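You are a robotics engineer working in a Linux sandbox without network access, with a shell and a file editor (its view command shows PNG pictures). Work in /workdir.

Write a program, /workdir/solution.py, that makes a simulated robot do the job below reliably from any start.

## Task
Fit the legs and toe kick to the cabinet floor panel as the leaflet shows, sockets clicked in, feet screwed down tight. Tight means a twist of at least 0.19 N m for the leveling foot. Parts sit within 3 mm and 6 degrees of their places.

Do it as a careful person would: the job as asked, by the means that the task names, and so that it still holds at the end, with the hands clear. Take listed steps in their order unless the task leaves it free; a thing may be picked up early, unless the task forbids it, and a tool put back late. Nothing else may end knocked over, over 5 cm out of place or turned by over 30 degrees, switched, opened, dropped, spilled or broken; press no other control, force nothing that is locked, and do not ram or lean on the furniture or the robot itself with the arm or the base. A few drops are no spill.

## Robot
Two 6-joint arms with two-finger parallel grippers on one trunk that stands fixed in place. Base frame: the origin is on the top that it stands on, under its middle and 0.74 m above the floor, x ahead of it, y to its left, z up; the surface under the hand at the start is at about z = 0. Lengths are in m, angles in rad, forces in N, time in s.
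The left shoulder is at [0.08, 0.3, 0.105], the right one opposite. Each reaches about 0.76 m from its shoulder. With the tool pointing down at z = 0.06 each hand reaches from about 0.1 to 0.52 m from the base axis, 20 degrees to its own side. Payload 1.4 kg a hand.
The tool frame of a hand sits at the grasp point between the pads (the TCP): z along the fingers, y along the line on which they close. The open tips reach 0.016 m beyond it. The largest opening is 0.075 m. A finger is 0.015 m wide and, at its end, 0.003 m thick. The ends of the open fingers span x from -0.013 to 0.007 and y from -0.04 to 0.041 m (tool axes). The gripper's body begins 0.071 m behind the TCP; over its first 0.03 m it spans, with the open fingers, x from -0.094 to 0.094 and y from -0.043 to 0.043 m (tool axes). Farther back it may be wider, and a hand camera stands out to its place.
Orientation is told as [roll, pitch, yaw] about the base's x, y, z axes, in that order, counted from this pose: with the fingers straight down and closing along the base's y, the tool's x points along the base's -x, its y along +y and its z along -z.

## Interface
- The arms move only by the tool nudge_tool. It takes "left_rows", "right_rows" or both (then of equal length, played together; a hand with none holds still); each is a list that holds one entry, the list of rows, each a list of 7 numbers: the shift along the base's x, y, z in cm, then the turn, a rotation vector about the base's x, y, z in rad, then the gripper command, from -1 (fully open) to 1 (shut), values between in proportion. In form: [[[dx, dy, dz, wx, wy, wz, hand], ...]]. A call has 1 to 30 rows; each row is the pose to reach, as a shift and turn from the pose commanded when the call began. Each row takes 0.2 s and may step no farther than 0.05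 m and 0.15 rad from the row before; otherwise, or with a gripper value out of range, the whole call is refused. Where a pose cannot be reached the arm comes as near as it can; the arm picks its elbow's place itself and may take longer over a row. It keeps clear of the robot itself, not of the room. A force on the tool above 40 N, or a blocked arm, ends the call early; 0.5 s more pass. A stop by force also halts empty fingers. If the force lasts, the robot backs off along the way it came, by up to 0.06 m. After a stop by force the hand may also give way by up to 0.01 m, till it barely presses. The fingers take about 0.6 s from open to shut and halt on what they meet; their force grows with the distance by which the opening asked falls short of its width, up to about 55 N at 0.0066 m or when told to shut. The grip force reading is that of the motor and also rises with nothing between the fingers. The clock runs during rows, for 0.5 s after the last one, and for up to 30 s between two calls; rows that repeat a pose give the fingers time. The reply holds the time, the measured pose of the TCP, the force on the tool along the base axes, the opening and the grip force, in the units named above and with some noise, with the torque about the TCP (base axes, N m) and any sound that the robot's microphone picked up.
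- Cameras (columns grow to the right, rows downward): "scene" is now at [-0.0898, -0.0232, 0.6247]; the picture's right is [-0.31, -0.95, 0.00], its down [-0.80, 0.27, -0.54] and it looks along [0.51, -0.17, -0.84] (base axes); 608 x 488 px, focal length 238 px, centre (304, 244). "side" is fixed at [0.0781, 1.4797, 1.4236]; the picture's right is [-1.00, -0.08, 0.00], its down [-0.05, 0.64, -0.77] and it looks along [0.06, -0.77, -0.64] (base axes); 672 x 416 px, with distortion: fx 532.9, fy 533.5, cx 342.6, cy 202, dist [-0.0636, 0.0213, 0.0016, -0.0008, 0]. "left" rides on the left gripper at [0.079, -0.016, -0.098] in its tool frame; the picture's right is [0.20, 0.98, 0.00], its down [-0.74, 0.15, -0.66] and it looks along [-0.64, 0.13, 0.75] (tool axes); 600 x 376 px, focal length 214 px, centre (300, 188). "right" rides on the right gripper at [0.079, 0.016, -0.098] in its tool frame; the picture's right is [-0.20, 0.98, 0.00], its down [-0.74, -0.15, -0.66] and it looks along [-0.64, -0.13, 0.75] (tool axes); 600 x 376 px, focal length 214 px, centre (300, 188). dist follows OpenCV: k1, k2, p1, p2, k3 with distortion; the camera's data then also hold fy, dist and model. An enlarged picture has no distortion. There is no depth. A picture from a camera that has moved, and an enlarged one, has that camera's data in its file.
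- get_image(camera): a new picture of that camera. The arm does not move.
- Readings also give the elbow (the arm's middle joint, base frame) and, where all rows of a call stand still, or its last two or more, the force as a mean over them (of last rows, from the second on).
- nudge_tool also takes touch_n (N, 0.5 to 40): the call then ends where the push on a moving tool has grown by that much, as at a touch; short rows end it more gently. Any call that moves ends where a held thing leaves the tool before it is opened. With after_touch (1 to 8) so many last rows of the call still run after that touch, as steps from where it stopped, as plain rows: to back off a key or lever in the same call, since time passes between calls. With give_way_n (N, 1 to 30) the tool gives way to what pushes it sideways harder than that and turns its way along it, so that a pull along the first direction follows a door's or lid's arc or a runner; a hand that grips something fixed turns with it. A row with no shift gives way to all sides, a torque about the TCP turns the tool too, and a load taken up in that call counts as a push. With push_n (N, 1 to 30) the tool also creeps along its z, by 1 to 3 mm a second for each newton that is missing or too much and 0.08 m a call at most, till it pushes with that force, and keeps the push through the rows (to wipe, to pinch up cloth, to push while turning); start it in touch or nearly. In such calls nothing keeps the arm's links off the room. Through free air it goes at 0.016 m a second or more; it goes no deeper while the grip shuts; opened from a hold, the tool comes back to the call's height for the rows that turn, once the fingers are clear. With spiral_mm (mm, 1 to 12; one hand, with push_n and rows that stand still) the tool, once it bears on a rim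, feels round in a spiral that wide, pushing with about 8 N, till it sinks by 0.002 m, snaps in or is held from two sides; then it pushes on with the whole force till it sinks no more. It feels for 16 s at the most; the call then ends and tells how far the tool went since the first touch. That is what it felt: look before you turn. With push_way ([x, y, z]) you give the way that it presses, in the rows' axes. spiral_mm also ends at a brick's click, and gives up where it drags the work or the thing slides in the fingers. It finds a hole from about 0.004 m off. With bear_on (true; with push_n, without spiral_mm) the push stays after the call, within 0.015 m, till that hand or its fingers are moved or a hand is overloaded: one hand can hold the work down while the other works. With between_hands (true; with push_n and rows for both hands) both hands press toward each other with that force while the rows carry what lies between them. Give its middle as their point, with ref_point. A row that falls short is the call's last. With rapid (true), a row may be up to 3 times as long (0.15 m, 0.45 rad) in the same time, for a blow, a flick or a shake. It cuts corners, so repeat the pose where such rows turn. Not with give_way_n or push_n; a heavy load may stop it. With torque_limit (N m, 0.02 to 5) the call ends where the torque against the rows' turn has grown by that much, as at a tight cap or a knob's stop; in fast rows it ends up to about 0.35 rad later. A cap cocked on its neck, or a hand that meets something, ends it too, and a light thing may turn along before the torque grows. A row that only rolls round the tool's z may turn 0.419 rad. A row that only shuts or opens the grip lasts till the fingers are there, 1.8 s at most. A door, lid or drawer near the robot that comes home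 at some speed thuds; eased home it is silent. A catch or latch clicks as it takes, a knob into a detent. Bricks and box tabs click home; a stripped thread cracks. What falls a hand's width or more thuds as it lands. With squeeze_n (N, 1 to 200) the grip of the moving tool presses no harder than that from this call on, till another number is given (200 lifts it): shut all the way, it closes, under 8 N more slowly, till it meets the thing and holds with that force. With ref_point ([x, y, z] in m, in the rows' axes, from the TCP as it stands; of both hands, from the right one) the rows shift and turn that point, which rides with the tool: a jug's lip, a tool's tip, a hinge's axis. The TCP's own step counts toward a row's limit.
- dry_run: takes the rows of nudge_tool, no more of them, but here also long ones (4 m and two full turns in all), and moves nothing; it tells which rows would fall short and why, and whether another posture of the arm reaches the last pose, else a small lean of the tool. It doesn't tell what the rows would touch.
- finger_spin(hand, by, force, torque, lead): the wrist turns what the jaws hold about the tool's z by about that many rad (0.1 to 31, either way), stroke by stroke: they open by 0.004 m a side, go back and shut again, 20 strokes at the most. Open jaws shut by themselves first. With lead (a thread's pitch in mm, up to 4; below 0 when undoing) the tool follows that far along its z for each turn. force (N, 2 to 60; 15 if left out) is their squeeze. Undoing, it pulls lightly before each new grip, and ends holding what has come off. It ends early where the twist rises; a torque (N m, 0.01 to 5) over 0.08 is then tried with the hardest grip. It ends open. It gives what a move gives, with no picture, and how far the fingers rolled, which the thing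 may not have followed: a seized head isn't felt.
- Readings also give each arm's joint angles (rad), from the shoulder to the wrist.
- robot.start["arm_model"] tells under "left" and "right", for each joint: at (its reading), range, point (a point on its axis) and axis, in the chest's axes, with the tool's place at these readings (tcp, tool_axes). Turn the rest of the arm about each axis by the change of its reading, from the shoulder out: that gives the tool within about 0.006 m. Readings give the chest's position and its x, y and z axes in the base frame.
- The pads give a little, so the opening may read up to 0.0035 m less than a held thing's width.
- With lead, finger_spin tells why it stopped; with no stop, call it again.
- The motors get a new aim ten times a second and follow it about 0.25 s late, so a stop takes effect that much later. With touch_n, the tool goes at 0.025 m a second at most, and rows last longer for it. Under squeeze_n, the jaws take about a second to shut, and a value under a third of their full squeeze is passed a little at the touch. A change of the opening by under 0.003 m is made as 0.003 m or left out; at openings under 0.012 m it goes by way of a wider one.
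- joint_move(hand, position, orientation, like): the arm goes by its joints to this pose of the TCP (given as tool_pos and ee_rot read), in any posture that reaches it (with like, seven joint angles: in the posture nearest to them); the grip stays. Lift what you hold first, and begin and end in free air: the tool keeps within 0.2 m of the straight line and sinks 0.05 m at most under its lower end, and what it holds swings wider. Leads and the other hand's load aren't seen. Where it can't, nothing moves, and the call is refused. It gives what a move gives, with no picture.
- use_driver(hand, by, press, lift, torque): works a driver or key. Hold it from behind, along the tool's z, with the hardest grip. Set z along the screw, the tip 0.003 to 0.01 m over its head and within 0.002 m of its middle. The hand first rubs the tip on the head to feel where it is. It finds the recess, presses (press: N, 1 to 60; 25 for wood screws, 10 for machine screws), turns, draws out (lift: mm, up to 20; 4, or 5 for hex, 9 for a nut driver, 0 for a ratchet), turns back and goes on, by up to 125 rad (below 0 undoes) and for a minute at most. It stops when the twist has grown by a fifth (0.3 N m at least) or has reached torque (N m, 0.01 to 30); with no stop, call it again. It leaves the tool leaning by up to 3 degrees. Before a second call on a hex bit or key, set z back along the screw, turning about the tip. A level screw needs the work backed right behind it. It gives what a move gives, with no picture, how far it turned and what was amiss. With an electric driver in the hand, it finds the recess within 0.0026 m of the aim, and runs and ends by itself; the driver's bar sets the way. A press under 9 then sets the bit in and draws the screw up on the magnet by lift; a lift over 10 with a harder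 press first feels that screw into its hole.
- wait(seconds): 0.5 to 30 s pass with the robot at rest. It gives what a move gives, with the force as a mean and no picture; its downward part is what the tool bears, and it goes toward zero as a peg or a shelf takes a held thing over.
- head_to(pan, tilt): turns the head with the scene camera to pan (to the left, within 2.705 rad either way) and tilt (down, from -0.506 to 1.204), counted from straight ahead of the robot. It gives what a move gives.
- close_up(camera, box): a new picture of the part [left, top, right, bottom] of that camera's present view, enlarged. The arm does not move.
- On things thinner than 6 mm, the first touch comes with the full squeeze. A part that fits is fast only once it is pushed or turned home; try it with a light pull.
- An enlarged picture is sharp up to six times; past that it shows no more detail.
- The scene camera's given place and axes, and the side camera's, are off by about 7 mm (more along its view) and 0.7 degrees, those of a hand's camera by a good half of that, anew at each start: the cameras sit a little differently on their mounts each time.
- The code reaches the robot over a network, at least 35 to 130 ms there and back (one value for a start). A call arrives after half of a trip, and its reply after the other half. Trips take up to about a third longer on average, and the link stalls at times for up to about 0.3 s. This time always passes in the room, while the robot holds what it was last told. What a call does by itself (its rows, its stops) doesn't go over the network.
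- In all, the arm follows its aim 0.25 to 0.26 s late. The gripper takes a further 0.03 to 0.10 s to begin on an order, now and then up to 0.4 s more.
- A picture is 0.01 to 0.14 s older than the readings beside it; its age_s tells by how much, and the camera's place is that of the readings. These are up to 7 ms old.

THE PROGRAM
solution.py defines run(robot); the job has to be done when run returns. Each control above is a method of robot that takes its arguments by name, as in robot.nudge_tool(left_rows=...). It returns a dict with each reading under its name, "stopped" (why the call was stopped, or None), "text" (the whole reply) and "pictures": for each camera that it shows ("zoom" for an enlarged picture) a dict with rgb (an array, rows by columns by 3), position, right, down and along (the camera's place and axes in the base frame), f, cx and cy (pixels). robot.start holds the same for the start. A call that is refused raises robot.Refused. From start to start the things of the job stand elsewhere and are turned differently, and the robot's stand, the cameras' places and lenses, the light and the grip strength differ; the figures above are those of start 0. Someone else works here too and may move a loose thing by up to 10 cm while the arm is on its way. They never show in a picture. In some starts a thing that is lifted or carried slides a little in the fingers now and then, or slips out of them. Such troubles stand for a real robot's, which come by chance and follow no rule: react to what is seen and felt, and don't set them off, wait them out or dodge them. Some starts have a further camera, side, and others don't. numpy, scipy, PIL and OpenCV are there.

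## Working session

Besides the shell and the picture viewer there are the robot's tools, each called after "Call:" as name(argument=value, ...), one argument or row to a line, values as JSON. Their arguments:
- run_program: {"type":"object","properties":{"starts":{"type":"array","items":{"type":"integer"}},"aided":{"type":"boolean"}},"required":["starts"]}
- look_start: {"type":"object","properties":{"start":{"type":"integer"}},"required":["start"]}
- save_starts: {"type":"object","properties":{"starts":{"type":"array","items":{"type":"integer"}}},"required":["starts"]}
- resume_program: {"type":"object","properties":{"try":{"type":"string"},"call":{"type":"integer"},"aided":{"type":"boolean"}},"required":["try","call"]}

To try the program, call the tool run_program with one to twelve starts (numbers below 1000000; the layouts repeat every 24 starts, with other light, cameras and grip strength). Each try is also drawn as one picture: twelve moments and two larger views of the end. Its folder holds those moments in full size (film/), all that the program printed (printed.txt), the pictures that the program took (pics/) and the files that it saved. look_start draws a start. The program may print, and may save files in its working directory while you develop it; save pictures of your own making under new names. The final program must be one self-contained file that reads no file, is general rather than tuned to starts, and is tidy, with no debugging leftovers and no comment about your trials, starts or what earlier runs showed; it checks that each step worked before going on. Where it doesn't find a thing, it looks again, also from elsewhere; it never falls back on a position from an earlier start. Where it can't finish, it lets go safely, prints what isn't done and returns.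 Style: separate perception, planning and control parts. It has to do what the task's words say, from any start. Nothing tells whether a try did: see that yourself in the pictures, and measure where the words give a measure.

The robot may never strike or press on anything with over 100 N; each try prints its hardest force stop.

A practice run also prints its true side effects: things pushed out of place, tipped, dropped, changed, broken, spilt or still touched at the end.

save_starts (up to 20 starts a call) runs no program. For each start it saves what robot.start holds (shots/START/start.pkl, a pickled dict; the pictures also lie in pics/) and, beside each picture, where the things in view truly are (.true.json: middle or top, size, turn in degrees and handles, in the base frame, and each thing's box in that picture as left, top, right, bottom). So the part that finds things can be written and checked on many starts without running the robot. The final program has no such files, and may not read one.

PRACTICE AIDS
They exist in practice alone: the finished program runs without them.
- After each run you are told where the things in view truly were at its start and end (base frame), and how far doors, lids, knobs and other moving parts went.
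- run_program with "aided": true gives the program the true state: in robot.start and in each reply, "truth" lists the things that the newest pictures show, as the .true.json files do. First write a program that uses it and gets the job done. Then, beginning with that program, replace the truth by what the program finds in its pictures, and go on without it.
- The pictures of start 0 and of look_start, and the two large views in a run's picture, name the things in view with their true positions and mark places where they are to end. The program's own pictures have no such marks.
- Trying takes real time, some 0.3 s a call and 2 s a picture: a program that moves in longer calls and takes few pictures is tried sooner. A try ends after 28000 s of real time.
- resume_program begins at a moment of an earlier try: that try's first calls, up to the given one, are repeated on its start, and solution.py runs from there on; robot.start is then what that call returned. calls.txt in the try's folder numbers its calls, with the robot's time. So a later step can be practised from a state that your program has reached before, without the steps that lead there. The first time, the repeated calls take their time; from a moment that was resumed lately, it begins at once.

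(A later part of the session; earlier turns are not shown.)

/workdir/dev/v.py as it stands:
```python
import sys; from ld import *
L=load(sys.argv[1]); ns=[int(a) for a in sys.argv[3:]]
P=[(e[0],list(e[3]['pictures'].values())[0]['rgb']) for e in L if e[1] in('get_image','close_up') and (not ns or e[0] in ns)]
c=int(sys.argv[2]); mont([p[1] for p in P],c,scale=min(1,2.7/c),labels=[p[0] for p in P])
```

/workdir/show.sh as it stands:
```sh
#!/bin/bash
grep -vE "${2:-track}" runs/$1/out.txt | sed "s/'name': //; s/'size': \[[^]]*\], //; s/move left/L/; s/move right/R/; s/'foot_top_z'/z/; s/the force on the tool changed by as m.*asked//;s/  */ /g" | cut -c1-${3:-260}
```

```bash
cd /workdir; for s in 0 2 11 5; do ls -la --time-style=full-iso runs/033_start$s/out.txt; head -1 runs/033_start$s/out.txt|cut -c1-50; tail -1 runs/033_start$s/out.txt | cut -c1-50; done; ./show.sh 033_start0 'try|mount|track| move ' 200 | head -80
```

```text
-rw-r--r-- 1 agent agent 38623 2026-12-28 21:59:03.582186001 +0000 runs/033_start0/out.txt
[0 0s] mount left 0.8566883806896733
[95 176s]   move right t 161.0 tool [ 190.5 -455.5
-rw-r--r-- 1 agent agent 77260 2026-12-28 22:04:22.774201260 +0000 runs/033_start2/out.txt
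[0 0s] mount left 0.85615307388667
[263 496s]   move left t 453.3 tool [214.4 369.7 2
-rw-r--r-- 1 agent agent 15001 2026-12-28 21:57:03.666180268 +0000 runs/033_start11/out.txt
[0 0s] mount left 0.8626127018510876
[18 57s]     track leaflet q 0.35 n 45 s 1.5 d 0.5
-rw-r--r-- 1 agent agent 163948 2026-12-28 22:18:53.874242904 +0000 runs/033_start5/out.txt
[0 0s] mount left 0.8423808048838283
[556 1368s]   move right t 1022.5 tool [ 415.8 -17
[2 7s] FOUND toe kick board q 0.76 n 178 s 10.9 d 0.49 [482 80 4] True err [116.7 -0.1 0.4] yaw -4.0 tilt 0/0.2
[2 13s] FOUND leg socket q 0.71 n 108 s 5.2 d 0.29 [184 144 0] True err [-0.4 4.3 -0. ] yaw 6.1 tilt 0/0.1
[2 13s] FOUND leg socket q 0.70 n 109 s 4.7 d 0.34 [271 154 0] True err [ 2.9 -1.4 -0.3] yaw -22.0 tilt 0/0.5
[2 13s] FOUND kick board clip q 0.69 n 113 s 0.5 d 0.47 [420 267 4] True err [19.9 -9.7 3. ] yaw -10.7 tilt 0/2.3
[2 13s] spin kick board clip 0.212
[2 13s] FOUND leg socket q 0.63 n 110 s 1.8 d 0.38 [262 298 4] True err [14.2 1.9 3.9] yaw -8.3 tilt 0/1.2
[2 13s] FOUND leg socket q 0.62 n 106 s 3.3 d 0.30 [153 224 0] True err [7.7 6.1 0.2] yaw -7.2 tilt 0/1.3
[2 13s] missing ['floor panel', 'leaflet', 'kick board clip', 'leg post', 'leg post', 'leg post', 'leg post', 'leveling foot', 'leveling foot', 'leveling foot', 'leveling foot']
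[4 19s] MOVED kick board clip 0.73 [-27.81 16.95 -6.35 23.78 18.45 16.13]
[4 20s] FOUND floor panel q 0.63 n 234 s 5.6 d 0.51 [ 279 -153 -1] True 
[4 24s] FOUND kick board clip q 0.77 n 112 s 0.4 d 0.32 [362 138 0] True err [-1.3 2.9 -0. ] yaw -7.0 tilt 0/0.1
[4 25s] spin kick board clip 0.268
[4 25s] missing ['leaflet', 'leg post', 'leg post', 'leg post', 'leg post', 'leveling foot', 'leveling foot', 'leveling foot', 'leveling foot']
[6 30s] FOUND leaflet q 0.82 n 117 s 1.3 d 0.43 [ 489 -289 -1] True 
[6 32s] missing ['leg post', 'leg post', 'leg post', 'leg post', 'leveling foot', 'leveling foot', 'leveling foot', 'leveling foot']
[8 42s] FOUND leg post q 0.69 n 119 s 2.9 d 0.34 [ 420 -417 4] True err [-0.1 7.7 -0.5] yaw 0.0 tilt 0/0.0
[8 42s] FOUND leg post q 0.64 n 118 s 2.0 d 0.29 [ 205 -410 5] True err [-5. 15.2 0.6] yaw -0.0 tilt 0/0.2
[8 42s] FOUND leg post q 0.60 n 114 s 0.7 d 0.31 [ 347 -414 5] True err [-3.3 11.1 0.4] yaw 0.1 tilt 0/0.5
[8 42s] FOUND leg post q 0.59 n 64 s 1.7 d 0.51 [ 264 -723 5] True err [ -16.3 -298.2 0.6] yaw 0.0 tilt 0/0.2
[8 42s] missing ['leaflet', 'leveling foot', 'leveling foot', 'leveling foot', 'leveling foot']
[10 49s] FOUND leveling foot q 0.63 n 75 s 0.1 d 0.35 [ 382 -509 0] True err [-5.1 8.1 -0. ] yaw -1.0 tilt 0/0.0
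[10 49s] missing ['leaflet', 'leveling foot', 'leveling foot', 'leveling foot']
[12 52s] MOVED leg post 0.11 [-11.71 -8.55 -0.02 -1.24 1.21 0.8 ]
[12 52s] FORGET toe kick board [0.49 0.09 0. ]
[12 54s] missing ['toe kick board', 'leaflet', 'leveling foot', 'leveling foot', 'leveling foot']
[14 58s] MOVED floor panel 0.6 [ 1.45 -20.29 -5.11 13.93 -4.08 23.07]
[14 58s] MOVED leg socket 0.31 [-7.65 0.46 -0.52 -1.3 2.32 -0.6 ]
[14 58s] MOVED kick board clip 0.33 [ -2.72 -10.82 -0.88 -1.84 2.11 10.42]
[14 59s] FOUND toe kick board q 0.73 n 260 s 4.5 d 0.31 [371 75 4] True err [ 6.1 -5. 0.3] yaw -0.8 tilt 0/0.6
[14 60s] missing ['leaflet', 'leveling foot', 'leveling foot', 'leveling foot']
[17 67s] MOVED leg socket 0.26 [-16.1 -1.58 0.69 -20.51 -6.14 4.93]
[17 67s] MOVED leg socket 0.3 [-10.62 4.65 -0.12 0.76 2.79 -0.5 ]
[17 69s] missing ['leaflet', 'leveling foot', 'leveling foot', 'leveling foot']
[19 74s] FOUND leaflet q 0.77 n 90 s 7.8 d 0.37 [ 488 -175 1] True 
[19 74s] FOUND leveling foot q 0.61 n 81 s 0.7 d 0.36 [ 93 -424 0] True err [-6. 17.8 0. ] yaw -1.0 tilt 0/0.1
[19 74s] missing ['leveling foot', 'leveling foot']
[21 78s] FOUND leveling foot q 0.50 n 92 s 0.6 d 0.46 [ 128 -579 0] True err [-9.9 16.6 0.1] yaw -0.0 tilt 0/0.0
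[21 78s] missing ['leveling foot']
[23 83s] MOVED leg socket 0.24 [12.36 -8.36 0.06 2.36 -2.94 -2.62]
[23 83s] MOVED leg socket 0.71 [ 1.71 -3.97 -0.2 0.42 -1.71 1.56]
[23 83s] MOVED leg socket 0.59 [ 3.67 -3.35 -0.14 1.29 -1.04 2.87]
[23 83s] MOVED leg socket 0.22 [12.52 -7.05 0.63 3.62 -2.94 10.29]
[23 83s] MOVED toe kick board 0.7 [-0.63 -3.39 0.06 8.31 -1.51 5.91]
[23 83s] MOVED kick board clip 0.23 [ 5.59 -12. 0.01 0.7 -0.32 0.34]
[23 84s] missing ['leveling foot']
[25 88s] FOUND leveling foot q 0.54 n 83 s 2.2 d 0.27 [ 269 -495 0] True err [-6. 14. 0.3] yaw 0.0 tilt 0/0.0
[25 88s] missing []
[25 88s] checkpoint 25 []
[25 89s] CARRY left leg socket [ 0.28 0.15 -0. ] [ 0.36 -0.05 0.01] True 2.9661806719669275 [-5.24 9.07 59.84]
[29 94s] MOVED leg socket 0.32 [-7.9 8.2 0.11 3.19 2.61 8.21]
[29 94s] MOVED leg socket 0.43 [-4.9 6.54 0.16 1.69 0.07 0.41]
[29 94s] MOVED toe kick board 0.3 [-0.46 8.44 0.1 5.03 1.54 8.25]
[30 95s] spin leg socket 0.181
[33 99s] MOVED floor panel 0.87 [ 0.83 3.76 -1.26 4.39 -1.15 15.78]
[34 101s] pick miss [-0.48 0.25 1.02 0.35 -2.38 -4.27] [ 0.22 0. 4.03 -2.2 -4.54 -1.39]
[35 102s] gripped 0.0391 0.04
[48 128s] at [ 0.35 1.88 -4.31 11.72 0.79 -3.83]
[51 134s] pushed 28 [ 1.26 2.08 -0.72 -2.19 -4.49 -0.38] heard: snap
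[54 137s] FITTED leg socket [ 0.13 0.34 -0.36 -3.72 -2.72 -0.45]
[54 137s] checkpoint 54 []
[54 138s] CARRY right leg socket [ 0.19 0.13 -0. ] [ 0.36 -0.31 0.01] True 4.065950956524771 [ 17.43 -14.63 98.87]
[62 147s] MOVED toe kick board 0.05 [-10.04 18.65 1.46 7.5 7.26 -15.82]
[62 147s] MOVED kick board clip 0.27 [-4.28 15.9 -1.35 -3.63 1.54 40.29]
[63 148s] SETBACK the picture doesn't tell how the leg socket is turned
[63 148s] checkpoint 63 []
[63 148s] CARRY right leg socket [ 0.19 0.13 -0. ] [ 0.36 -0.31 0.01] True 4.057122371181997 [ 8.72 -7.32 99.72]
[65 150s] MOVED toe kick board 0.42 [ -1.28 3.73 -0.17 -12.32 -0.53 -0.14]
[66 151s] SETBACK the picture doesn't tell how the leg socket is turned
[66 151s] checkpoint 66 []
[66 151s] CARRY right leg socket [ 0.19 0.13 -0. ] [ 0.36 -0.31 0.01] True 4.700241613822246 [ 7.85 -7.85 89.75]
[69 153s] SETBACK the picture doesn't tell how the leg socket is turned
[69 153s] checkpoint 69 []
[69 153s] CARRY right leg socket [ 0.19 0.13 -0. ] [ 0.36 -0.31 0.01] True 4.85755614721595 [ 7.85 -7.85 89.75]
[72 155s] SETBACK the picture doesn't tell how the leg socket is turned
[72 155s] checkpoint 72 []
[72 156s] CARRY right leg socket [ 0.19 0.13 -0. ] [ 0.36 -0.31 0.01] True 5.67803154481558 [ 7.85 -7.85 89.75]
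[75 158s] SETBACK the picture doesn't tell how the leg socket is turned
[75 158s] checkpoint 75 []
[75 158s] CARRY right leg socket [ 0.19 0.13 -0. ] [ 0.36 -0.31 0.01] True 5.580017783525424 [ 8.72 -7.32 99.72]
[78 160s] SETBACK the picture doesn't tell how the leg socket is turned
```

```bash
cd /workdir; ./show.sh 033_start0 'try|mount| move ' 170 | head -64; cat dev/ld.py; cd dev; python v.py 033_start0 2 2 4 6 8 12 14
```

```text
[2 7s] FOUND toe kick board q 0.76 n 178 s 10.9 d 0.49 [482 80 4] True err [116.7 -0.1 0.4] yaw -4.0 tilt 0/0.2
[2 13s] FOUND leg socket q 0.71 n 108 s 5.2 d 0.29 [184 144 0] True err [-0.4 4.3 -0. ] yaw 6.1 tilt 0/0.1
[2 13s] FOUND leg socket q 0.70 n 109 s 4.7 d 0.34 [271 154 0] True err [ 2.9 -1.4 -0.3] yaw -22.0 tilt 0/0.5
[2 13s] FOUND kick board clip q 0.69 n 113 s 0.5 d 0.47 [420 267 4] True err [19.9 -9.7 3. ] yaw -10.7 tilt 0/2.3
[2 13s] spin kick board clip 0.212
[2 13s] track kick board clip q 0.62 n 172 s 1.1 d 0.48 [424 269 1] True err [23.5 -6.4 1.2] yaw -4.3 tilt 0/0.2
[2 13s] FOUND leg socket q 0.63 n 110 s 1.8 d 0.38 [262 298 4] True err [14.2 1.9 3.9] yaw -8.3 tilt 0/1.2
[2 13s] FOUND leg socket q 0.62 n 106 s 3.3 d 0.30 [153 224 0] True err [7.7 6.1 0.2] yaw -7.2 tilt 0/1.3
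[2 13s] missing ['floor panel', 'leaflet', 'kick board clip', 'leg post', 'leg post', 'leg post', 'leg post', 'leveling foot', 'leveling foot', 'leveling foot', 'leveling
[4 19s] MOVED kick board clip 0.73 [-27.81 16.95 -6.35 23.78 18.45 16.13]
[4 19s] track kick board clip q 0.74 n 173 s 21.4 d 0.31 [396 285 -6] True err [-4.8 9.3 -6.7] yaw -3.0 tilt 0/1.7
[4 19s] track toe kick board q 0.41 n 260 s 6.6 d 0.40 [487 82 4] True err [122.8 2.3 0.1] yaw -2.3 tilt 0/1.3
[4 20s] FOUND floor panel q 0.63 n 234 s 5.6 d 0.51 [ 279 -153 -1] True 
[4 24s] FOUND kick board clip q 0.77 n 112 s 0.4 d 0.32 [362 138 0] True err [-1.3 2.9 -0. ] yaw -7.0 tilt 0/0.1
[4 25s] spin kick board clip 0.268
[4 25s] track kick board clip q 0.70 n 178 s 1.0 d 0.32 [363 138 -1] True err [-1.1 3.4 -0.6] yaw -3.7 tilt 0/0.2
[4 25s] missing ['leaflet', 'leg post', 'leg post', 'leg post', 'leg post', 'leveling foot', 'leveling foot', 'leveling foot', 'leveling foot']
[6 29s] track floor panel q 0.80 n 260 s 23.7 d 0.30 [ 279 -192 -15] True err [-19.8 -22.1 -15.4] yaw -2.6 tilt 0/6.5
[6 29s] track toe kick board q 0.44 n 250 s 3.5 d 0.53 [489 83 3] True err [124.5 3.6 -0.5] yaw -2.3 tilt 0/1.5
[6 29s] track kick board clip q 0.27 n 95 s 6.6 d 0.63 [406 279 -2] False err [ 5.2 4.2 -2.3] yaw -1.1 tilt 0/0.5
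[6 30s] FOUND leaflet q 0.82 n 117 s 1.3 d 0.43 [ 489 -289 -1] True 
[6 32s] missing ['leg post', 'leg post', 'leg post', 'leg post', 'leveling foot', 'leveling foot', 'leveling foot', 'leveling foot']
[8 37s] track floor panel q 0.72 n 75 s 16.3 d 0.30 [ 315 -148 12] True err [14.3 21.9 12. ] yaw -3.1 tilt 0/2.0
[8 38s] track leaflet q 0.33 n 62 s 9.3 d 0.37 [ 505 -279 -2] False 
[8 42s] FOUND leg post q 0.69 n 119 s 2.9 d 0.34 [ 420 -417 4] True err [-0.1 7.7 -0.5] yaw 0.0 tilt 0/0.0
[8 42s] FOUND leg post q 0.64 n 118 s 2.0 d 0.29 [ 205 -410 5] True err [-5. 15.2 0.6] yaw -0.0 tilt 0/0.2
[8 42s] FOUND leg post q 0.60 n 114 s 0.7 d 0.31 [ 347 -414 5] True err [-3.3 11.1 0.4] yaw 0.1 tilt 0/0.5
[8 42s] FOUND leg post q 0.59 n 64 s 1.7 d 0.51 [ 264 -723 5] True err [ -16.3 -298.2 0.6] yaw 0.0 tilt 0/0.2
[8 42s] missing ['leaflet', 'leveling foot', 'leveling foot', 'leveling foot', 'leveling foot']
[10 46s] track floor panel q 0.79 n 252 s 28.3 d 0.27 [ 300 -154 3] True err [ 0.1 15.8 2.6] yaw -1.3 tilt 0/0.4
[10 46s] track leg post q 0.62 n 119 s 9.2 d 0.28 [ 345 -414 3] True err [-5. 10.6 -1.7] yaw -0.1 tilt 0/0.0
[10 47s] track leg post q 0.58 n 119 s 7.6 d 0.32 [ 419 -416 3] True err [-1.2 9.1 -1.6] yaw 0.1 tilt 0/0.2
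[10 47s] track toe kick board q 0.08 n 153 s 3.1 d 0.51 [494 87 6] False err [128.9 7.6 1.7] yaw -0.8 tilt 0/1.0
[10 49s] FOUND leveling foot q 0.63 n 75 s 0.1 d 0.35 [ 382 -509 0] True err [-5.1 8.1 -0. ] yaw -1.0 tilt 0/0.0
[10 49s] missing ['leaflet', 'leveling foot', 'leveling foot', 'leveling foot']
[12 51s] track floor panel q 0.76 n 260 s 1.6 d 0.38 [ 300 -157 1] True err [-0. 13.1 0.9] yaw -1.5 tilt 0/0.4
[12 51s] track leg post q 0.63 n 119 s 2.7 d 0.28 [ 205 -409 3] True err [-5.5 15.7 -1.3] yaw -0.1 tilt 0/0.2
[12 52s] track leg post q 0.44 n 119 s 15.3 d 0.36 [ 347 -413 4] True err [-3.4 12.3 -0.6] yaw 0.1 tilt 0/0.4
[12 52s] track leveling foot q 0.59 n 94 s 3.1 d 0.41 [ 381 -508 0] True err [-5.5 9. -0.4] yaw -1.0 tilt 0/0.1
[12 52s] track leg post q 0.42 n 93 s 1.3 d 0.41 [ 418 -416 4] True err [-1.6 9.4 -1. ] yaw 0.0 tilt 0/0.2
[12 52s] MOVED leg post 0.11 [-11.71 -8.55 -0.02 -1.24 1.21 0.8 ]
[12 52s] track leg post q 0.50 n 67 s 12.3 d 0.48 [ 253 -735 4] True err [ -27.3 -309.6 -0.5] yaw 0.0 tilt 0/0.1
[12 52s] track toe kick board q 0.28 n 204 s 1.3 d 0.64 [494 87 4] False err [129. 8. -0.3] yaw -0.7 tilt 0/1.2
[12 52s] FORGET toe kick board [0.49 0.09 0. ]
[12 54s] missing ['toe kick board', 'leaflet', 'leveling foot', 'leveling foot', 'leveling foot']
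[14 58s] MOVED floor panel 0.6 [ 1.45 -20.29 -5.11 13.93 -4.08 23.07]
[14 58s] track floor panel q 0.70 n 184 s 32.9 d 0.49 [ 300 -177 -5] True err [ 0.4 -6.9 -4.7] yaw -0.1 tilt 0/0.6
[14 58s] MOVED leg socket 0.31 [-7.65 0.46 -0.52 -1.3 2.32 -0.6 ]
[14 58s] track leg socket q 0.80 n 109 s 3.7 d 0.27 [269 153 -1] True err [ 1.2 -2.4 -0.6] yaw -22.0 tilt 0/0.1
[14 58s] MOVED kick board clip 0.33 [ -2.72 -10.82 -0.88 -1.84 2.11 10.42]
[14 58s] track kick board clip q 0.68 n 188 s 7.8 d 0.29 [366 130 -1] True err [ 2.2 -3.1 -0.9] yaw -0.6 tilt 0/0.1
[14 58s] track leg socket q 0.74 n 108 s 16.8 d 0.29 [148 218 1] True err [2.1 0.1 1. ] yaw -6.9 tilt 0/0.3
[14 58s] track leg socket q 0.67 n 103 s 1.7 d 0.30 [189 137 0] True err [ 5. -2.7 -0.5] yaw 6.0 tilt 0/0.1
[14 59s] FOUND toe kick board q 0.73 n 260 s 4.5 d 0.31 [371 75 4] True err [ 6.1 -5. 0.3] yaw -0.8 tilt 0/0.6
[14 60s] missing ['leaflet', 'leveling foot', 'leveling foot', 'leveling foot']
[17 67s] MOVED leg socket 0.26 [-16.1 -1.58 0.69 -20.51 -6.14 4.93]
[17 67s] track leg socket q 0.82 n 57 s 16.5 d 0.29 [243 297 1] True err [-5.6 1.1 0.9] yaw -7.7 tilt 0/1.2
[17 67s] MOVED leg socket 0.3 [-10.62 4.65 -0.12 0.76 2.79 -0.5 ]
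[17 67s] track leg socket q 0.76 n 59 s 7.1 d 0.34 [141 221 0] True err [-4.8 2.9 0.1] yaw -7.0 tilt 0/0.2
[17 69s] missing ['leaflet', 'leveling foot', 'leveling foot', 'leveling foot']
[19 73s] track floor panel q 0.51 n 252 s 25.9 d 0.28 [ 300 -183 1] True err [ -0.2 -12.5 1.1] yaw -1.1 tilt 0/0.6
[19 73s] track leg post q 0.65 n 119 s 7.2 d 0.33 [ 206 -409 2] True err [-4.4 16. -2.3] yaw 0.0 tilt 0/0.2
[19 73s] track leg post q 0.54 n 119 s 6.0 d 0.35 [ 348 -413 4] True err [-2.3 12.4 -0.9] yaw 0.1 tilt 0/0.2
[19 73s] track leg post q 0.57 n 119 s 1.4 d 0.38 [ 419 -416 3] True err [-0.8 9.4 -1.4] yaw 0.0 tilt 0/0.2
import pickle, cv2, numpy as np, glob
np.set_printoptions(precision=4,suppress=True,linewidth=160)
def load(run,decode=True):
    out=[]; f=open(glob.glob(f'/workdir/runs/{run}/log.pkl')[0],'rb')
    while True:
        try: e=pickle.load(f)
        except Exception: break
        if decode:
            for p in e[3]['pictures'].values(): p['rgb']=cv2.imdecode(p['rgb'],1)
        out.append(e)
    return out
def mont(ims,cols,out='/workdir/pics/a.png',scale=1,labels=None):
    ims=[cv2.resize(i,None,fx=scale,fy=scale,interpolation=cv2.INTER_AREA if scale<1 else cv2.INTER_CUBIC) for i in ims]
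    ims=[i if i.ndim==3 else np.dstack([i]*3) for i in ims]
    h=max(i.shape[0] for i in ims); w=max(i.shape[1] for i in ims)
    W=np.zeros((h*((len(ims)+cols-1)//cols),w*cols,3),np.uint8)
    for j,i in enumerate(ims):
        W[j//cols*h:j//cols*h+i.shape[0],j%cols*w:j%cols*w+i.shape[1]]=i
        if labels: cv2.putText(W,str(labels[j]),(j%cols*w+3,j//cols*h+14),0,0.5,(255,255,0),1)
    cv2.imwrite(out,W[...,::-1])
```

View /workdir/pics/a.png

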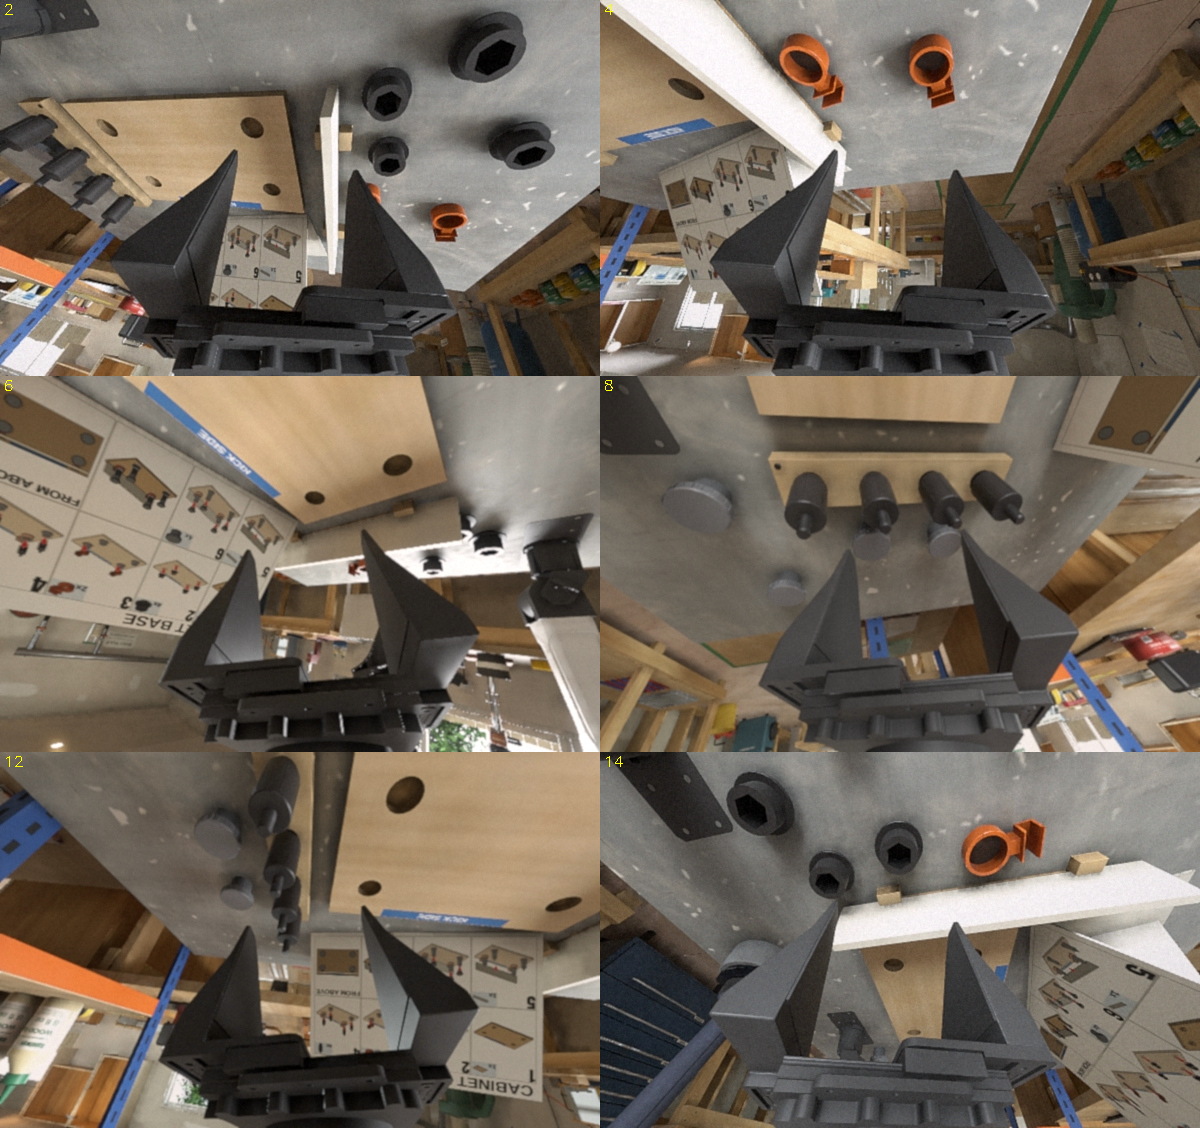

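```bash
cd /workdir; ./show.sh 033_start2 'try|mount|track| move |checkpoint|missing' 170 | head -120
```

```text
[2 3s] FOUND floor panel q 0.84 n 248 s 13.2 d 0.29 [ 251 -214 0] True err [0.8 6. 0. ] yaw 0.6 tilt 0/0.3
[2 4s] FOUND toe kick board q 0.82 n 260 s 3.8 d 0.36 [312 38 4] True err [-3.5 7.3 -0.3] yaw 0.7 tilt 0/0.4
[2 4s] FOUND leaflet q 0.83 n 102 s 2.8 d 0.42 [ 464 -315 2] True 
[2 7s] FOUND leg socket q 0.65 n 70 s 3.0 d 0.40 [107 101 0] True err [-6.1 4.7 -0.1] yaw 7.0 tilt 0/0.1
[2 7s] FOUND leg socket q 0.60 n 118 s 2.9 d 0.46 [129 198 0] True err [-5.3 3.7 0.5] yaw 11.0 tilt 0/0.1
[4 15s] FOUND kick board clip q 0.84 n 75 s 0.4 d 0.37 [421 120 0] True err [ 1.4 1.9 -0. ] yaw -16.0 tilt 0/0.0
[4 16s] spin kick board clip 0.41
[4 16s] FOUND leg socket q 0.81 n 113 s 0.7 d 0.28 [222 107 0] True err [-3.2 3.4 0.3] yaw -16.2 tilt 0/0.2
[4 16s] FOUND kick board clip q 0.77 n 95 s 0.7 d 0.32 [212 244 0] True err [-4.3 1.8 -0.5] yaw -13.2 tilt 0/0.1
[4 16s] spin kick board clip 0.332
[10 35s] FOUND leg socket q 0.75 n 110 s 0.2 d 0.39 [ 17 154 0] True err [-5.1 3.3 -0. ] yaw 26.0 tilt 0/0.0
[12 41s] FOUND leg post q 0.62 n 116 s 3.5 d 0.49 [ 231 -473 4] True err [ 0.8 2.4 -0.8] yaw -0.0 tilt 0/0.1
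[14 47s] FOUND leg post q 0.73 n 119 s 3.5 d 0.31 [ 159 -474 4] True err [-0.3 1.4 -0.7] yaw 0.0 tilt 0/0.2
[14 47s] FOUND leveling foot q 0.60 n 92 s 1.1 d 0.38 [ 196 -588 1] True err [1.1 2.1 1. ] yaw 3.0 tilt 0/0.2
[14 47s] FOUND leg post q 0.57 n 121 s 9.1 d 0.35 [ 371 -472 3] True err [ 1.4 2.8 -1.1] yaw -0.0 tilt 0/0.3
[14 47s] FOUND leg post q 0.54 n 119 s 0.8 d 0.32 [ 301 -472 5] True err [0.7 3.2 0.1] yaw 0.1 tilt 0/0.1
[14 47s] FOUND leveling foot q 0.53 n 96 s 0.8 d 0.45 [ 154 -672 1] True err [2. 0.2 0.9] yaw 4.1 tilt 0/0.2
[16 51s] FOUND leveling foot q 0.63 n 81 s 0.3 d 0.33 [ 365 -552 0] True err [1.8 1.8 0. ] yaw -2.0 tilt 0/0.1
[16 51s] FOUND leveling foot q 0.59 n 86 s 1.4 d 0.35 [ 45 -485 0] True err [0. 0.5 0.2] yaw 1.0 tilt 0/0.1
[16 52s] CARRY left leg socket [ 0.22 0.11 -0. ] [ 0.3 -0.08 0.01] True 3.3247514261432034 [-17.43 -14.63 -98.87]
[20 56s] spin leg socket 0.174
[24 63s] pick miss [ 0.42 -0.55 0.88 0.38 -0.14 -0.33] [-0.35 -0.24 4.3 -1.17 0.79 -2.48]
[25 64s] gripped 0.0385 0.04
[37 90s] at [-0.76 1.93 -1.62 0.51 2.3 0.63]
[38 96s] at [ 2.42 -1.07 -4.29 -0.82 -5.43 -1.18]
[41 103s] pushed 28 [ 1.49 -1.9 -0.54 3.57 -2.72 -2.51] heard: snap
[44 106s] FITTED leg socket [ 0.17 -0.39 -0.28 7.62 5.45 -0.28]
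[44 107s] CARRY right leg socket [0.11 0.1 0. ] [ 0.3 -0.35 0.01] True 3.6661648345147633 [ 7.85 -7.85 89.75]
[54 117s] spin leg socket 0.178
[57 122s] pick miss [ 0.14 0.99 1.33 9.89 -0.47 2.44] [-0.52 0.55 6.62 10.36 0.64 2.39]
[58 123s] gripped 0.0389 0.04
[71 151s] at [ 1. 0.76 -3.3 3.57 -2.23 1.44]
[74 158s] pushed 28 [ 1.33 0.61 -0.53 1.91 -3.17 1.21] heard: snap
[77 160s] FITTED leg socket [ 0.28 0.23 -0.61 -3.02 2.24 -0.85]
[77 161s] CARRY left leg socket [ 0.02 0.15 -0. ] [ 0.17 -0.08 0.01] True 4.41479322708739 [ -5.24 -9.07 -59.84]
[81 166s] spin leg socket 0.165
[84 171s] pick miss [ 0.29 -0.72 -0.68 -9.14 -3.87 2.65] [0.62 0.27 0.84 1.35 1.62 1.94]
[85 172s] gripped 0.0389 0.04
[98 200s] at [ 1.63 0.11 -1.91 -2.84 -2.34 1.76]
[101 206s] pushed 28 [ 1.57 -0.41 8.42 -5.53 -11.19 1.52] 
[104 217s] pushed 36 [ 2.46 -0.38 8.24 -5.21 -15.79 -2.44] 
[106 226s] SETBACK stopped in row 6 (left hand): the force on the tool passed its limit at 43 N (the readings are from after the stop); the commanded pose is now the meas
[117 251s] at [-0.88 0.71 -2.19 6.89 3.91 -3.93]
[120 259s] pushed 28 [ -0.36 -5.62 2.16 -13.7 -0.41 -3.42] 
[122 271s] SETBACK stopped in row 8 (left hand): the arm was blocked; the commanded pose is now the measured one
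[125 274s] MOVED leg socket 0.28 [ -0.13 6.61 2.67 254.67 6.36 4.65]
[133 296s] at [-0.2 -0.96 -5.52 2.87 5.18 -2.82]
[136 304s] pushed 28 [-1.34 -1.89 -0.63 6.06 0.83 -5.81] heard: snap
[139 307s] FITTED leg socket [-0.12 -0.59 -0.45 8. 1.22 -8.3 ]
[139 307s] CARRY right leg socket [0.13 0.2 0. ] [ 0.17 -0.35 0.01] True 6.710479900435761 [ 7.85 29.31 -29.31]
[146 317s] spin leg socket 0.153
[149 322s] pick miss [ 0.56 0.37 0.54 11.97 -8.33 4.05] [ 2.76 0.49 6.67 14.38 -9.99 2.45]
[150 323s] gripped 0.0385 0.04
[162 356s] at [ 1.23 1.56 -4.23 17.59 4.62 -0.72]
[165 366s] pushed 28 [ 0.57 0.96 0.02 3.29 11.92 4.86] heard: snap
[168 369s] FITTED leg socket [ 0.31 0.06 -0.5 0.13 4.26 -0.89]
[168 369s] CARRY left kick board clip [ 0.21 0.24 -0. ] [ 0.3 -0.08 0.02] True 8.140571244299322 [ 27.82 4.91 -157.8 ]
[171 376s] MOVED kick board clip 0.55 [ 1.47 -1.74 0.17 0.71 -2.28 -101.2 ]
[172 377s] spin kick board clip 0.309
[176 383s] pick miss [ 0.05 1.86 21.98 -5.5 -13.05 144.68] [ -0.42 9.23 1.43 29.79 -17.08 50.2 ]
[177 385s] pick miss [ 0.19 -0.87 23.25 -7.85 -7.24 119.76] [ -0.29 8.62 9.43 25.87 -20.69 76.38]
[178 386s] pick miss [ -0.12 0.93 28.4 -1.17 -4.57 104.91] [ -0.38 9.27 17.43 25.28 -22.98 102.56]
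[179 387s] gripped 0.0 0.049
[179 387s] SETBACK the fingers missed the kick board clip
[180 388s] CARRY left kick board clip [ 0.21 0.24 -0. ] [ 0.3 -0.08 0.02] True 7.089053145037615 [ 29.54 2.58 -167.55]
[183 391s] spin kick board clip 0.295
[187 398s] pick miss [ 0.38 -1.48 21.76 -3. -2.78 49.03] [ 0.18 7.93 33.43 24.79 -24.79 153.25]
[188 400s] pick miss [-0.55 0.85 22.28 2.21 1.2 23.23] [ -0.2 8.52 41.43 25.9 -24.2 164.87]
[189 402s] pick miss [ 0.02 0.63 23.18 1.15 -3.15 10. ] [ -0.19 8.96 49.43 26.47 -25.77 169.87]
[190 403s] gripped 0.0 0.049
[190 403s] SETBACK the fingers missed the kick board clip
[192 405s] CARRY left kick board clip [ 0.21 0.24 -0. ] [ 0.3 -0.08 0.02] True 7.861251294526542 [ 27.82 4.91 -157.8 ]
[195 408s] spin kick board clip 0.322
[199 412s] pick miss [ 1.15 6.28 84.99 16.87 -16.93 96.54] [ 1.38 17.28 65.43 42.44 -42.95 222.23]
[200 414s] pick miss [-0.61 2.59 84.7 12.14 -2.51 69.52] [ 0.95 19.09 73.43 48.51 -44.2 248.41]
[201 416s] pick miss [ 0.33 0.45 83.91 1.68 1.62 46.99] [ 1.18 19.41 81.43 49.35 -43.39 271.91]
[202 416s] gripped 0.0 0.049
[202 416s] SETBACK the fingers missed the kick board clip
[203 418s] CARRY left kick board clip [0.21 0.24 0. ] [ 0.3 -0.08 0.02] True 8.516368030242168 [ 29.54 2.58 -167.55]
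[207 421s] spin kick board clip 0.333
[211 426s] pick miss [ 3.57 -20.6 33.88 -4.88 63.77 -145.02] [ 6.38 3.41 97.43 43. 8.97 219.55]
[212 428s] pick miss [ 0.24 -13.05 36.32 -5. 44.89 -118.27] [ 6.55 -4.59 105.43 40.5 31.41 193.37]
[213 430s] pick miss [ 0.04 -5.06 38.6 -2.66 15.73 -93.91] [ 6.57 -8.13 113.43 39.17 39.28 167.19]
[214 431s] gripped 0.0 0.049
[214 431s] SETBACK the fingers missed the kick board clip
[215 432s] CARRY left kick board clip [0.21 0.24 0. ] [ 0.3 -0.08 0.02] True 8.790250663660238 [ 27.82 4.91 -157.8 ]
[218 435s] spin kick board clip 0.294
[222 440s] pick miss [ 3.84 -11.26 22.25 0.37 -12.27 -86.26] [ 15.43 -24.01 122.34 49.25 24.56 114.83]
[223 442s] pick miss [ -0.14 -1.55 23.12 7.62 -4.16 -61.31] [ 15.33 -25.1 130.34 53.06 22.48 88.65]
[224 444s] pick miss [ -0.42 0.85 21.64 4.86 -1.26 -35.38] [ 15.04 -24.5 138.34 55.49 21.85 70.96]
[225 445s] gripped 0.0 0.049
[225 445s] SETBACK the fingers missed the kick board clip
[227 448s] CARRY left kick board clip [0.21 0.24 0. ] [ 0.3 -0.08 0.02] True 8.703536639362692 [ 29.54 2.58 -167.55]
[230 451s] spin kick board clip 0.236
[234 455s] pick miss [ 2.31 -7.09 20.47 -17.02 -1.87 -30.98] [ 23.74 -34.7 146.69 50.59 19.88 29.29]
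[234 455s] SETBACK out of reach
[235 457s] CARRY left kick board clip [0.21 0.24 0. ] [ 0.3 -0.08 0.02] True 8.74474193558312 [ 0.87 -9.97 9.97]
[240 463s] spin kick board clip 0.334
[242 467s] SETBACK out of reach
[242 467s] CARRY left kick board clip [0.21 0.24 0. ] [ 0.3 -0.08 0.02] True 9.969924734622479 [ 2.62 -29.92 9.77]
[247 476s] spin kick board clip 0.265
[253 484s] pick miss [ 1.8 -54.41 10.62 111.01 236. -416.73] [ 25.18 -50.7 146.12 102.95 72.24 -23.07]
[253 484s] SETBACK out of reach
[254 486s] CARRY left kick board clip [0.21 0.24 0. ] [ 0.3 -0.08 0.02] True 8.339970314457535 [ 26.1 6.99 -148.02]
[256 488s] MOVED kick board clip 0.42 [-0.07 -4.91 -0.48 -0.03 -0.77 -1.87]
[257 488s] spin kick board clip 0.286
[258 489s] SETBACK out of reach
[258 490s] CARRY left kick board clip [0.21 0.24 0. ] [ 0.3 -0.08 0.02] True 8.708611348049157 [ 13.95 2.46 -159.45]
[261 492s] spin kick board clip 0.321
[262 492s] SETBACK out of reach
```

```bash
cd /workdir; awk -F'[][ ]' '$2>=96 && $2<=107 || $2>=117 && $2<=126 || $2>=169 && $2<=179' runs/033_start2/out.txt | grep -E "move|at \[|pushed|SETB" | sed 's/  */ /g' | cut -c1-220; cd dev; python v.py 033_start2 2 96 108 109 124 125 174 182
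```

```text
[97 198s] move left t 171.9 tool [174.2 -79.3 52.9] lead [ 1 4 5 -7 0 0] F [0.3, -2.4, 2.4] T [0.16, -0.01, 0.03] w 0.0389 
[98 200s] move left t 173.3 tool [174.7 -78.5 51.8] lead [ 1 31 9 8 2 -1] F [-2.1, 2.8, 4.8] T [-0.05, -0.1, -0.01] w 0.0389 
[98 200s] at [ 1.63 0.11 -1.91 -2.84 -2.34 1.76]
[99 202s] move left t 175.0 tool [174.6 -78.5 51.6] lead [ -1 29 30 -19 1 -3] F [1.0, -1.2, 8.0] T [0.12, -0.09, 0.04] w 0.0389 
[100 204s] move left t 177.2 tool [173.3 -75.5 43.3] lead [ -6 132 91 12 6 -7] F [-1.6, 0.3, 27.3] T [0.08, -0.32, 0.0] w 0.0389 
[101 206s] move left t 178.6 tool [174.4 -79. 52.1] lead [ -5 14 13 -18 -10 -5] F [-1.5, 5.2, 1.6] T [0.0, -0.02, 0.0] w 0.0389 
[101 206s] pushed 28 [ 1.57 -0.41 8.42 -5.53 -11.19 1.52] 
[102 213s] move left t 183.9 tool [175.3 -78.7 51.6] lead [-3 32 20 5 -5 -2] F [-0.5, -0.3, 7.5] T [0.09, -0.09, 0.03] w 0.0389 
[103 216s] move left t 186.1 tool [173. -75.5 41.6] lead [-13 167 116 21 -4 -6] F [-3.0, -1.0, 35.3] T [0.12, -0.5, -0.05] w 0.0389 
[104 217s] move left t 187.6 tool [175.1 -78.9 52. ] lead [ -5 14 12 -16 -14 0] F [-2.0, 3.2, 0.7] T [0.07, -0.16, 0.02] w 0.0389 
[104 217s] pushed 36 [ 2.46 -0.38 8.24 -5.21 -15.79 -2.44] 
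[105 224s] move left t 192.9 tool [175.2 -78.9 51.6] lead [-3 31 22 4 -5 -1] F [-0.1, 2.9, 5.3] T [-0.06, -0.12, -0.02] w 0.0389 
[106 226s] move left t 194.6 tool [174.4 -79.2 51.7] lead [0 0 0 0 0 0] F [0.5, 0.1, 4.0] T [0.09, 0.03, 0.02] w 0.0392 STOP row 6 (left hand): the force on the tool passed its limit at 43 stops so far: 1, the hardest at
[106 226s] SETBACK stopped in row 6 (left hand): the force on the tool passed its limit at 43 N (the readings are from after the stop); the commanded pose is now the measured one
[107 228s] move left t 195.5 tool [173.3 -75.5 59.8] lead [ -1 -8 -28 16 -1 -2] F [-0.7, 4.6, -1.6] T [-0.08, -0.02, -0.03] w 0.0392 stops so far: 1, the hardest at 43 N
[117 251s] move left t 211.3 tool [172.5 -77.9 51.4] lead [ 2 21 20 -4 6 4] F [-0.1, -4.2, 10.6] T [0.24, 0.03, -0.03] w 0.0392 stops so far: 1, the hardest at 43 N
[117 251s] at [-0.88 0.71 -2.19 6.89 3.91 -3.93]
[118 254s] move left t 213.0 tool [172.7 -77.9 51.1] lead [ 2 16 48 -36 5 3] F [1.4, -4.7, 12.7] T [0.32, 0.02, 0.01] w 0.0392 stops so far: 1, the hardest at 43 N
[119 257s] move left t 215.2 tool [172. -80. 36.7] lead [ -3 108 101 26 21 -3] F [0.2, -1.4, 29.1] T [-0.06, -0.1, -0.03] w 0.0389 stops so far: 1, the hardest at 43 N
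[120 259s] move left t 216.6 tool [172.9 -83.5 45.7] lead [-1 -8 21 1 4 1] F [-0.6, -2.2, 4.4] T [0.1, -0.01, 0.02] w 0.0389 stops so far: 1, the hardest at 43 N
[120 259s] pushed 28 [ -0.36 -5.62 2.16 -13.7 -0.41 -3.42] 
[121 267s] move left t 221.9 tool [173.1 -83.1 45. ] lead [-1 27 26 19 8 5] F [-0.3, -0.8, 9.8] T [0.14, 0.0, -0.05] w 0.0389 stops so far: 1, the hardest at 43 N
[122 271s] move left t 224.0 tool [172.2 -85.4 46.3] lead [0 0 0 0 0 0] F [-0.4, -0.9, 4.2] T [0.21, 0.02, 0.03] w 0.0389 STOP row 8 (left hand): the arm was blocked; the commanded pose is no stops so far: 2, the hardest
[122 271s] SETBACK stopped in row 8 (left hand): the arm was blocked; the commanded pose is now the measured one
[123 272s] move left t 225.0 tool [171.4 -83.2 60.7] lead [ -1 -15 -23 19 0 0] F [-1.7, 4.6, -2.8] T [-0.17, 0.04, -0.02] w 0.0389 stops so far: 2, the hardest at 43 N
[124 273s] move left t 225.8 tool [171.3 -72.1 72.3] lead [ -1 -18 -38 14 0 6] F [-1.1, 4.0, -2.7] T [-0.11, 0.02, 0.01] w 0.0389 stops so far: 2, the hardest at 43 N
[169 372s] move right t 302.3 tool [ 186.9 -452. 193.5] lead [ -3 -10 -15 -1 0 11] F [-1.7, -0.3, -4.4] T [0.03, -0.03, 0.12] w 0.0645 stops so far: 2, the hardest at 43 N
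[170 376s] move left t 308.1 tool [213.2 250.7 58.1] lead [ -9 -6 -51 36 -30 -26] F [2.3, -2.4, 2.3] T [0.0, 0.07, 0.06] w 0.073 stops so far: 2, the hardest at 43 N
[173 378s] move left t 309.7 tool [214. 251.8 57.2] lead [ -7 -106 -11 37 -32 -194] F [1.6, -2.6, 2.1] T [0.02, 0.06, 0.04] w 0.073 stops so far: 2, the hardest at 43 N
[174 381s] move left t 313.3 tool [213.2 245.2 47.1] lead [ -20 -95 2 18 -42 -197] F [1.1, -0.9, 2.9] T [0.11, 0.05, -0.03] w 0.073 stops so far: 2, the hardest at 43 N
[176 383s] move left t 316.1 tool [214.2 245.1 45.4] lead [ -13 -61 78 -92 -43 -190] F [-1.1, -1.0, 0.0] T [0.04, -0.01, 0.02] w 0.073 stops so far: 2, the hardest at 43 N
[177 385s] move left t 319.1 tool [214.4 242.4 46.7] lead [ -18 -45 111 -137 -43 -196] F [-1.0, 0.0, 2.2] T [0.04, 0.06, 0.06] w 0.073 stops so far: 2, the hardest at 43 N
[178 386s] move left t 319.9 tool [214.1 244.2 51.8] lead [ -20 -24 156 -209 -47 -209] F [0.1, 0.1, -2.5] T [-0.08, -0.04, 0.01] w 0.073 stops so far: 2, the hardest at 43 N
[179 387s] move left t 321.2 tool [214.6 243.3 52.9] lead [ -20 -20 159 -208 -48 -208] F [-1.3, -0.1, -1.8] T [-0.04, -0.06, 0.04] w 0.0 stops so far: 2, the hardest at 43 N
[179 387s] SETBACK the fingers missed the kick board clip
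```

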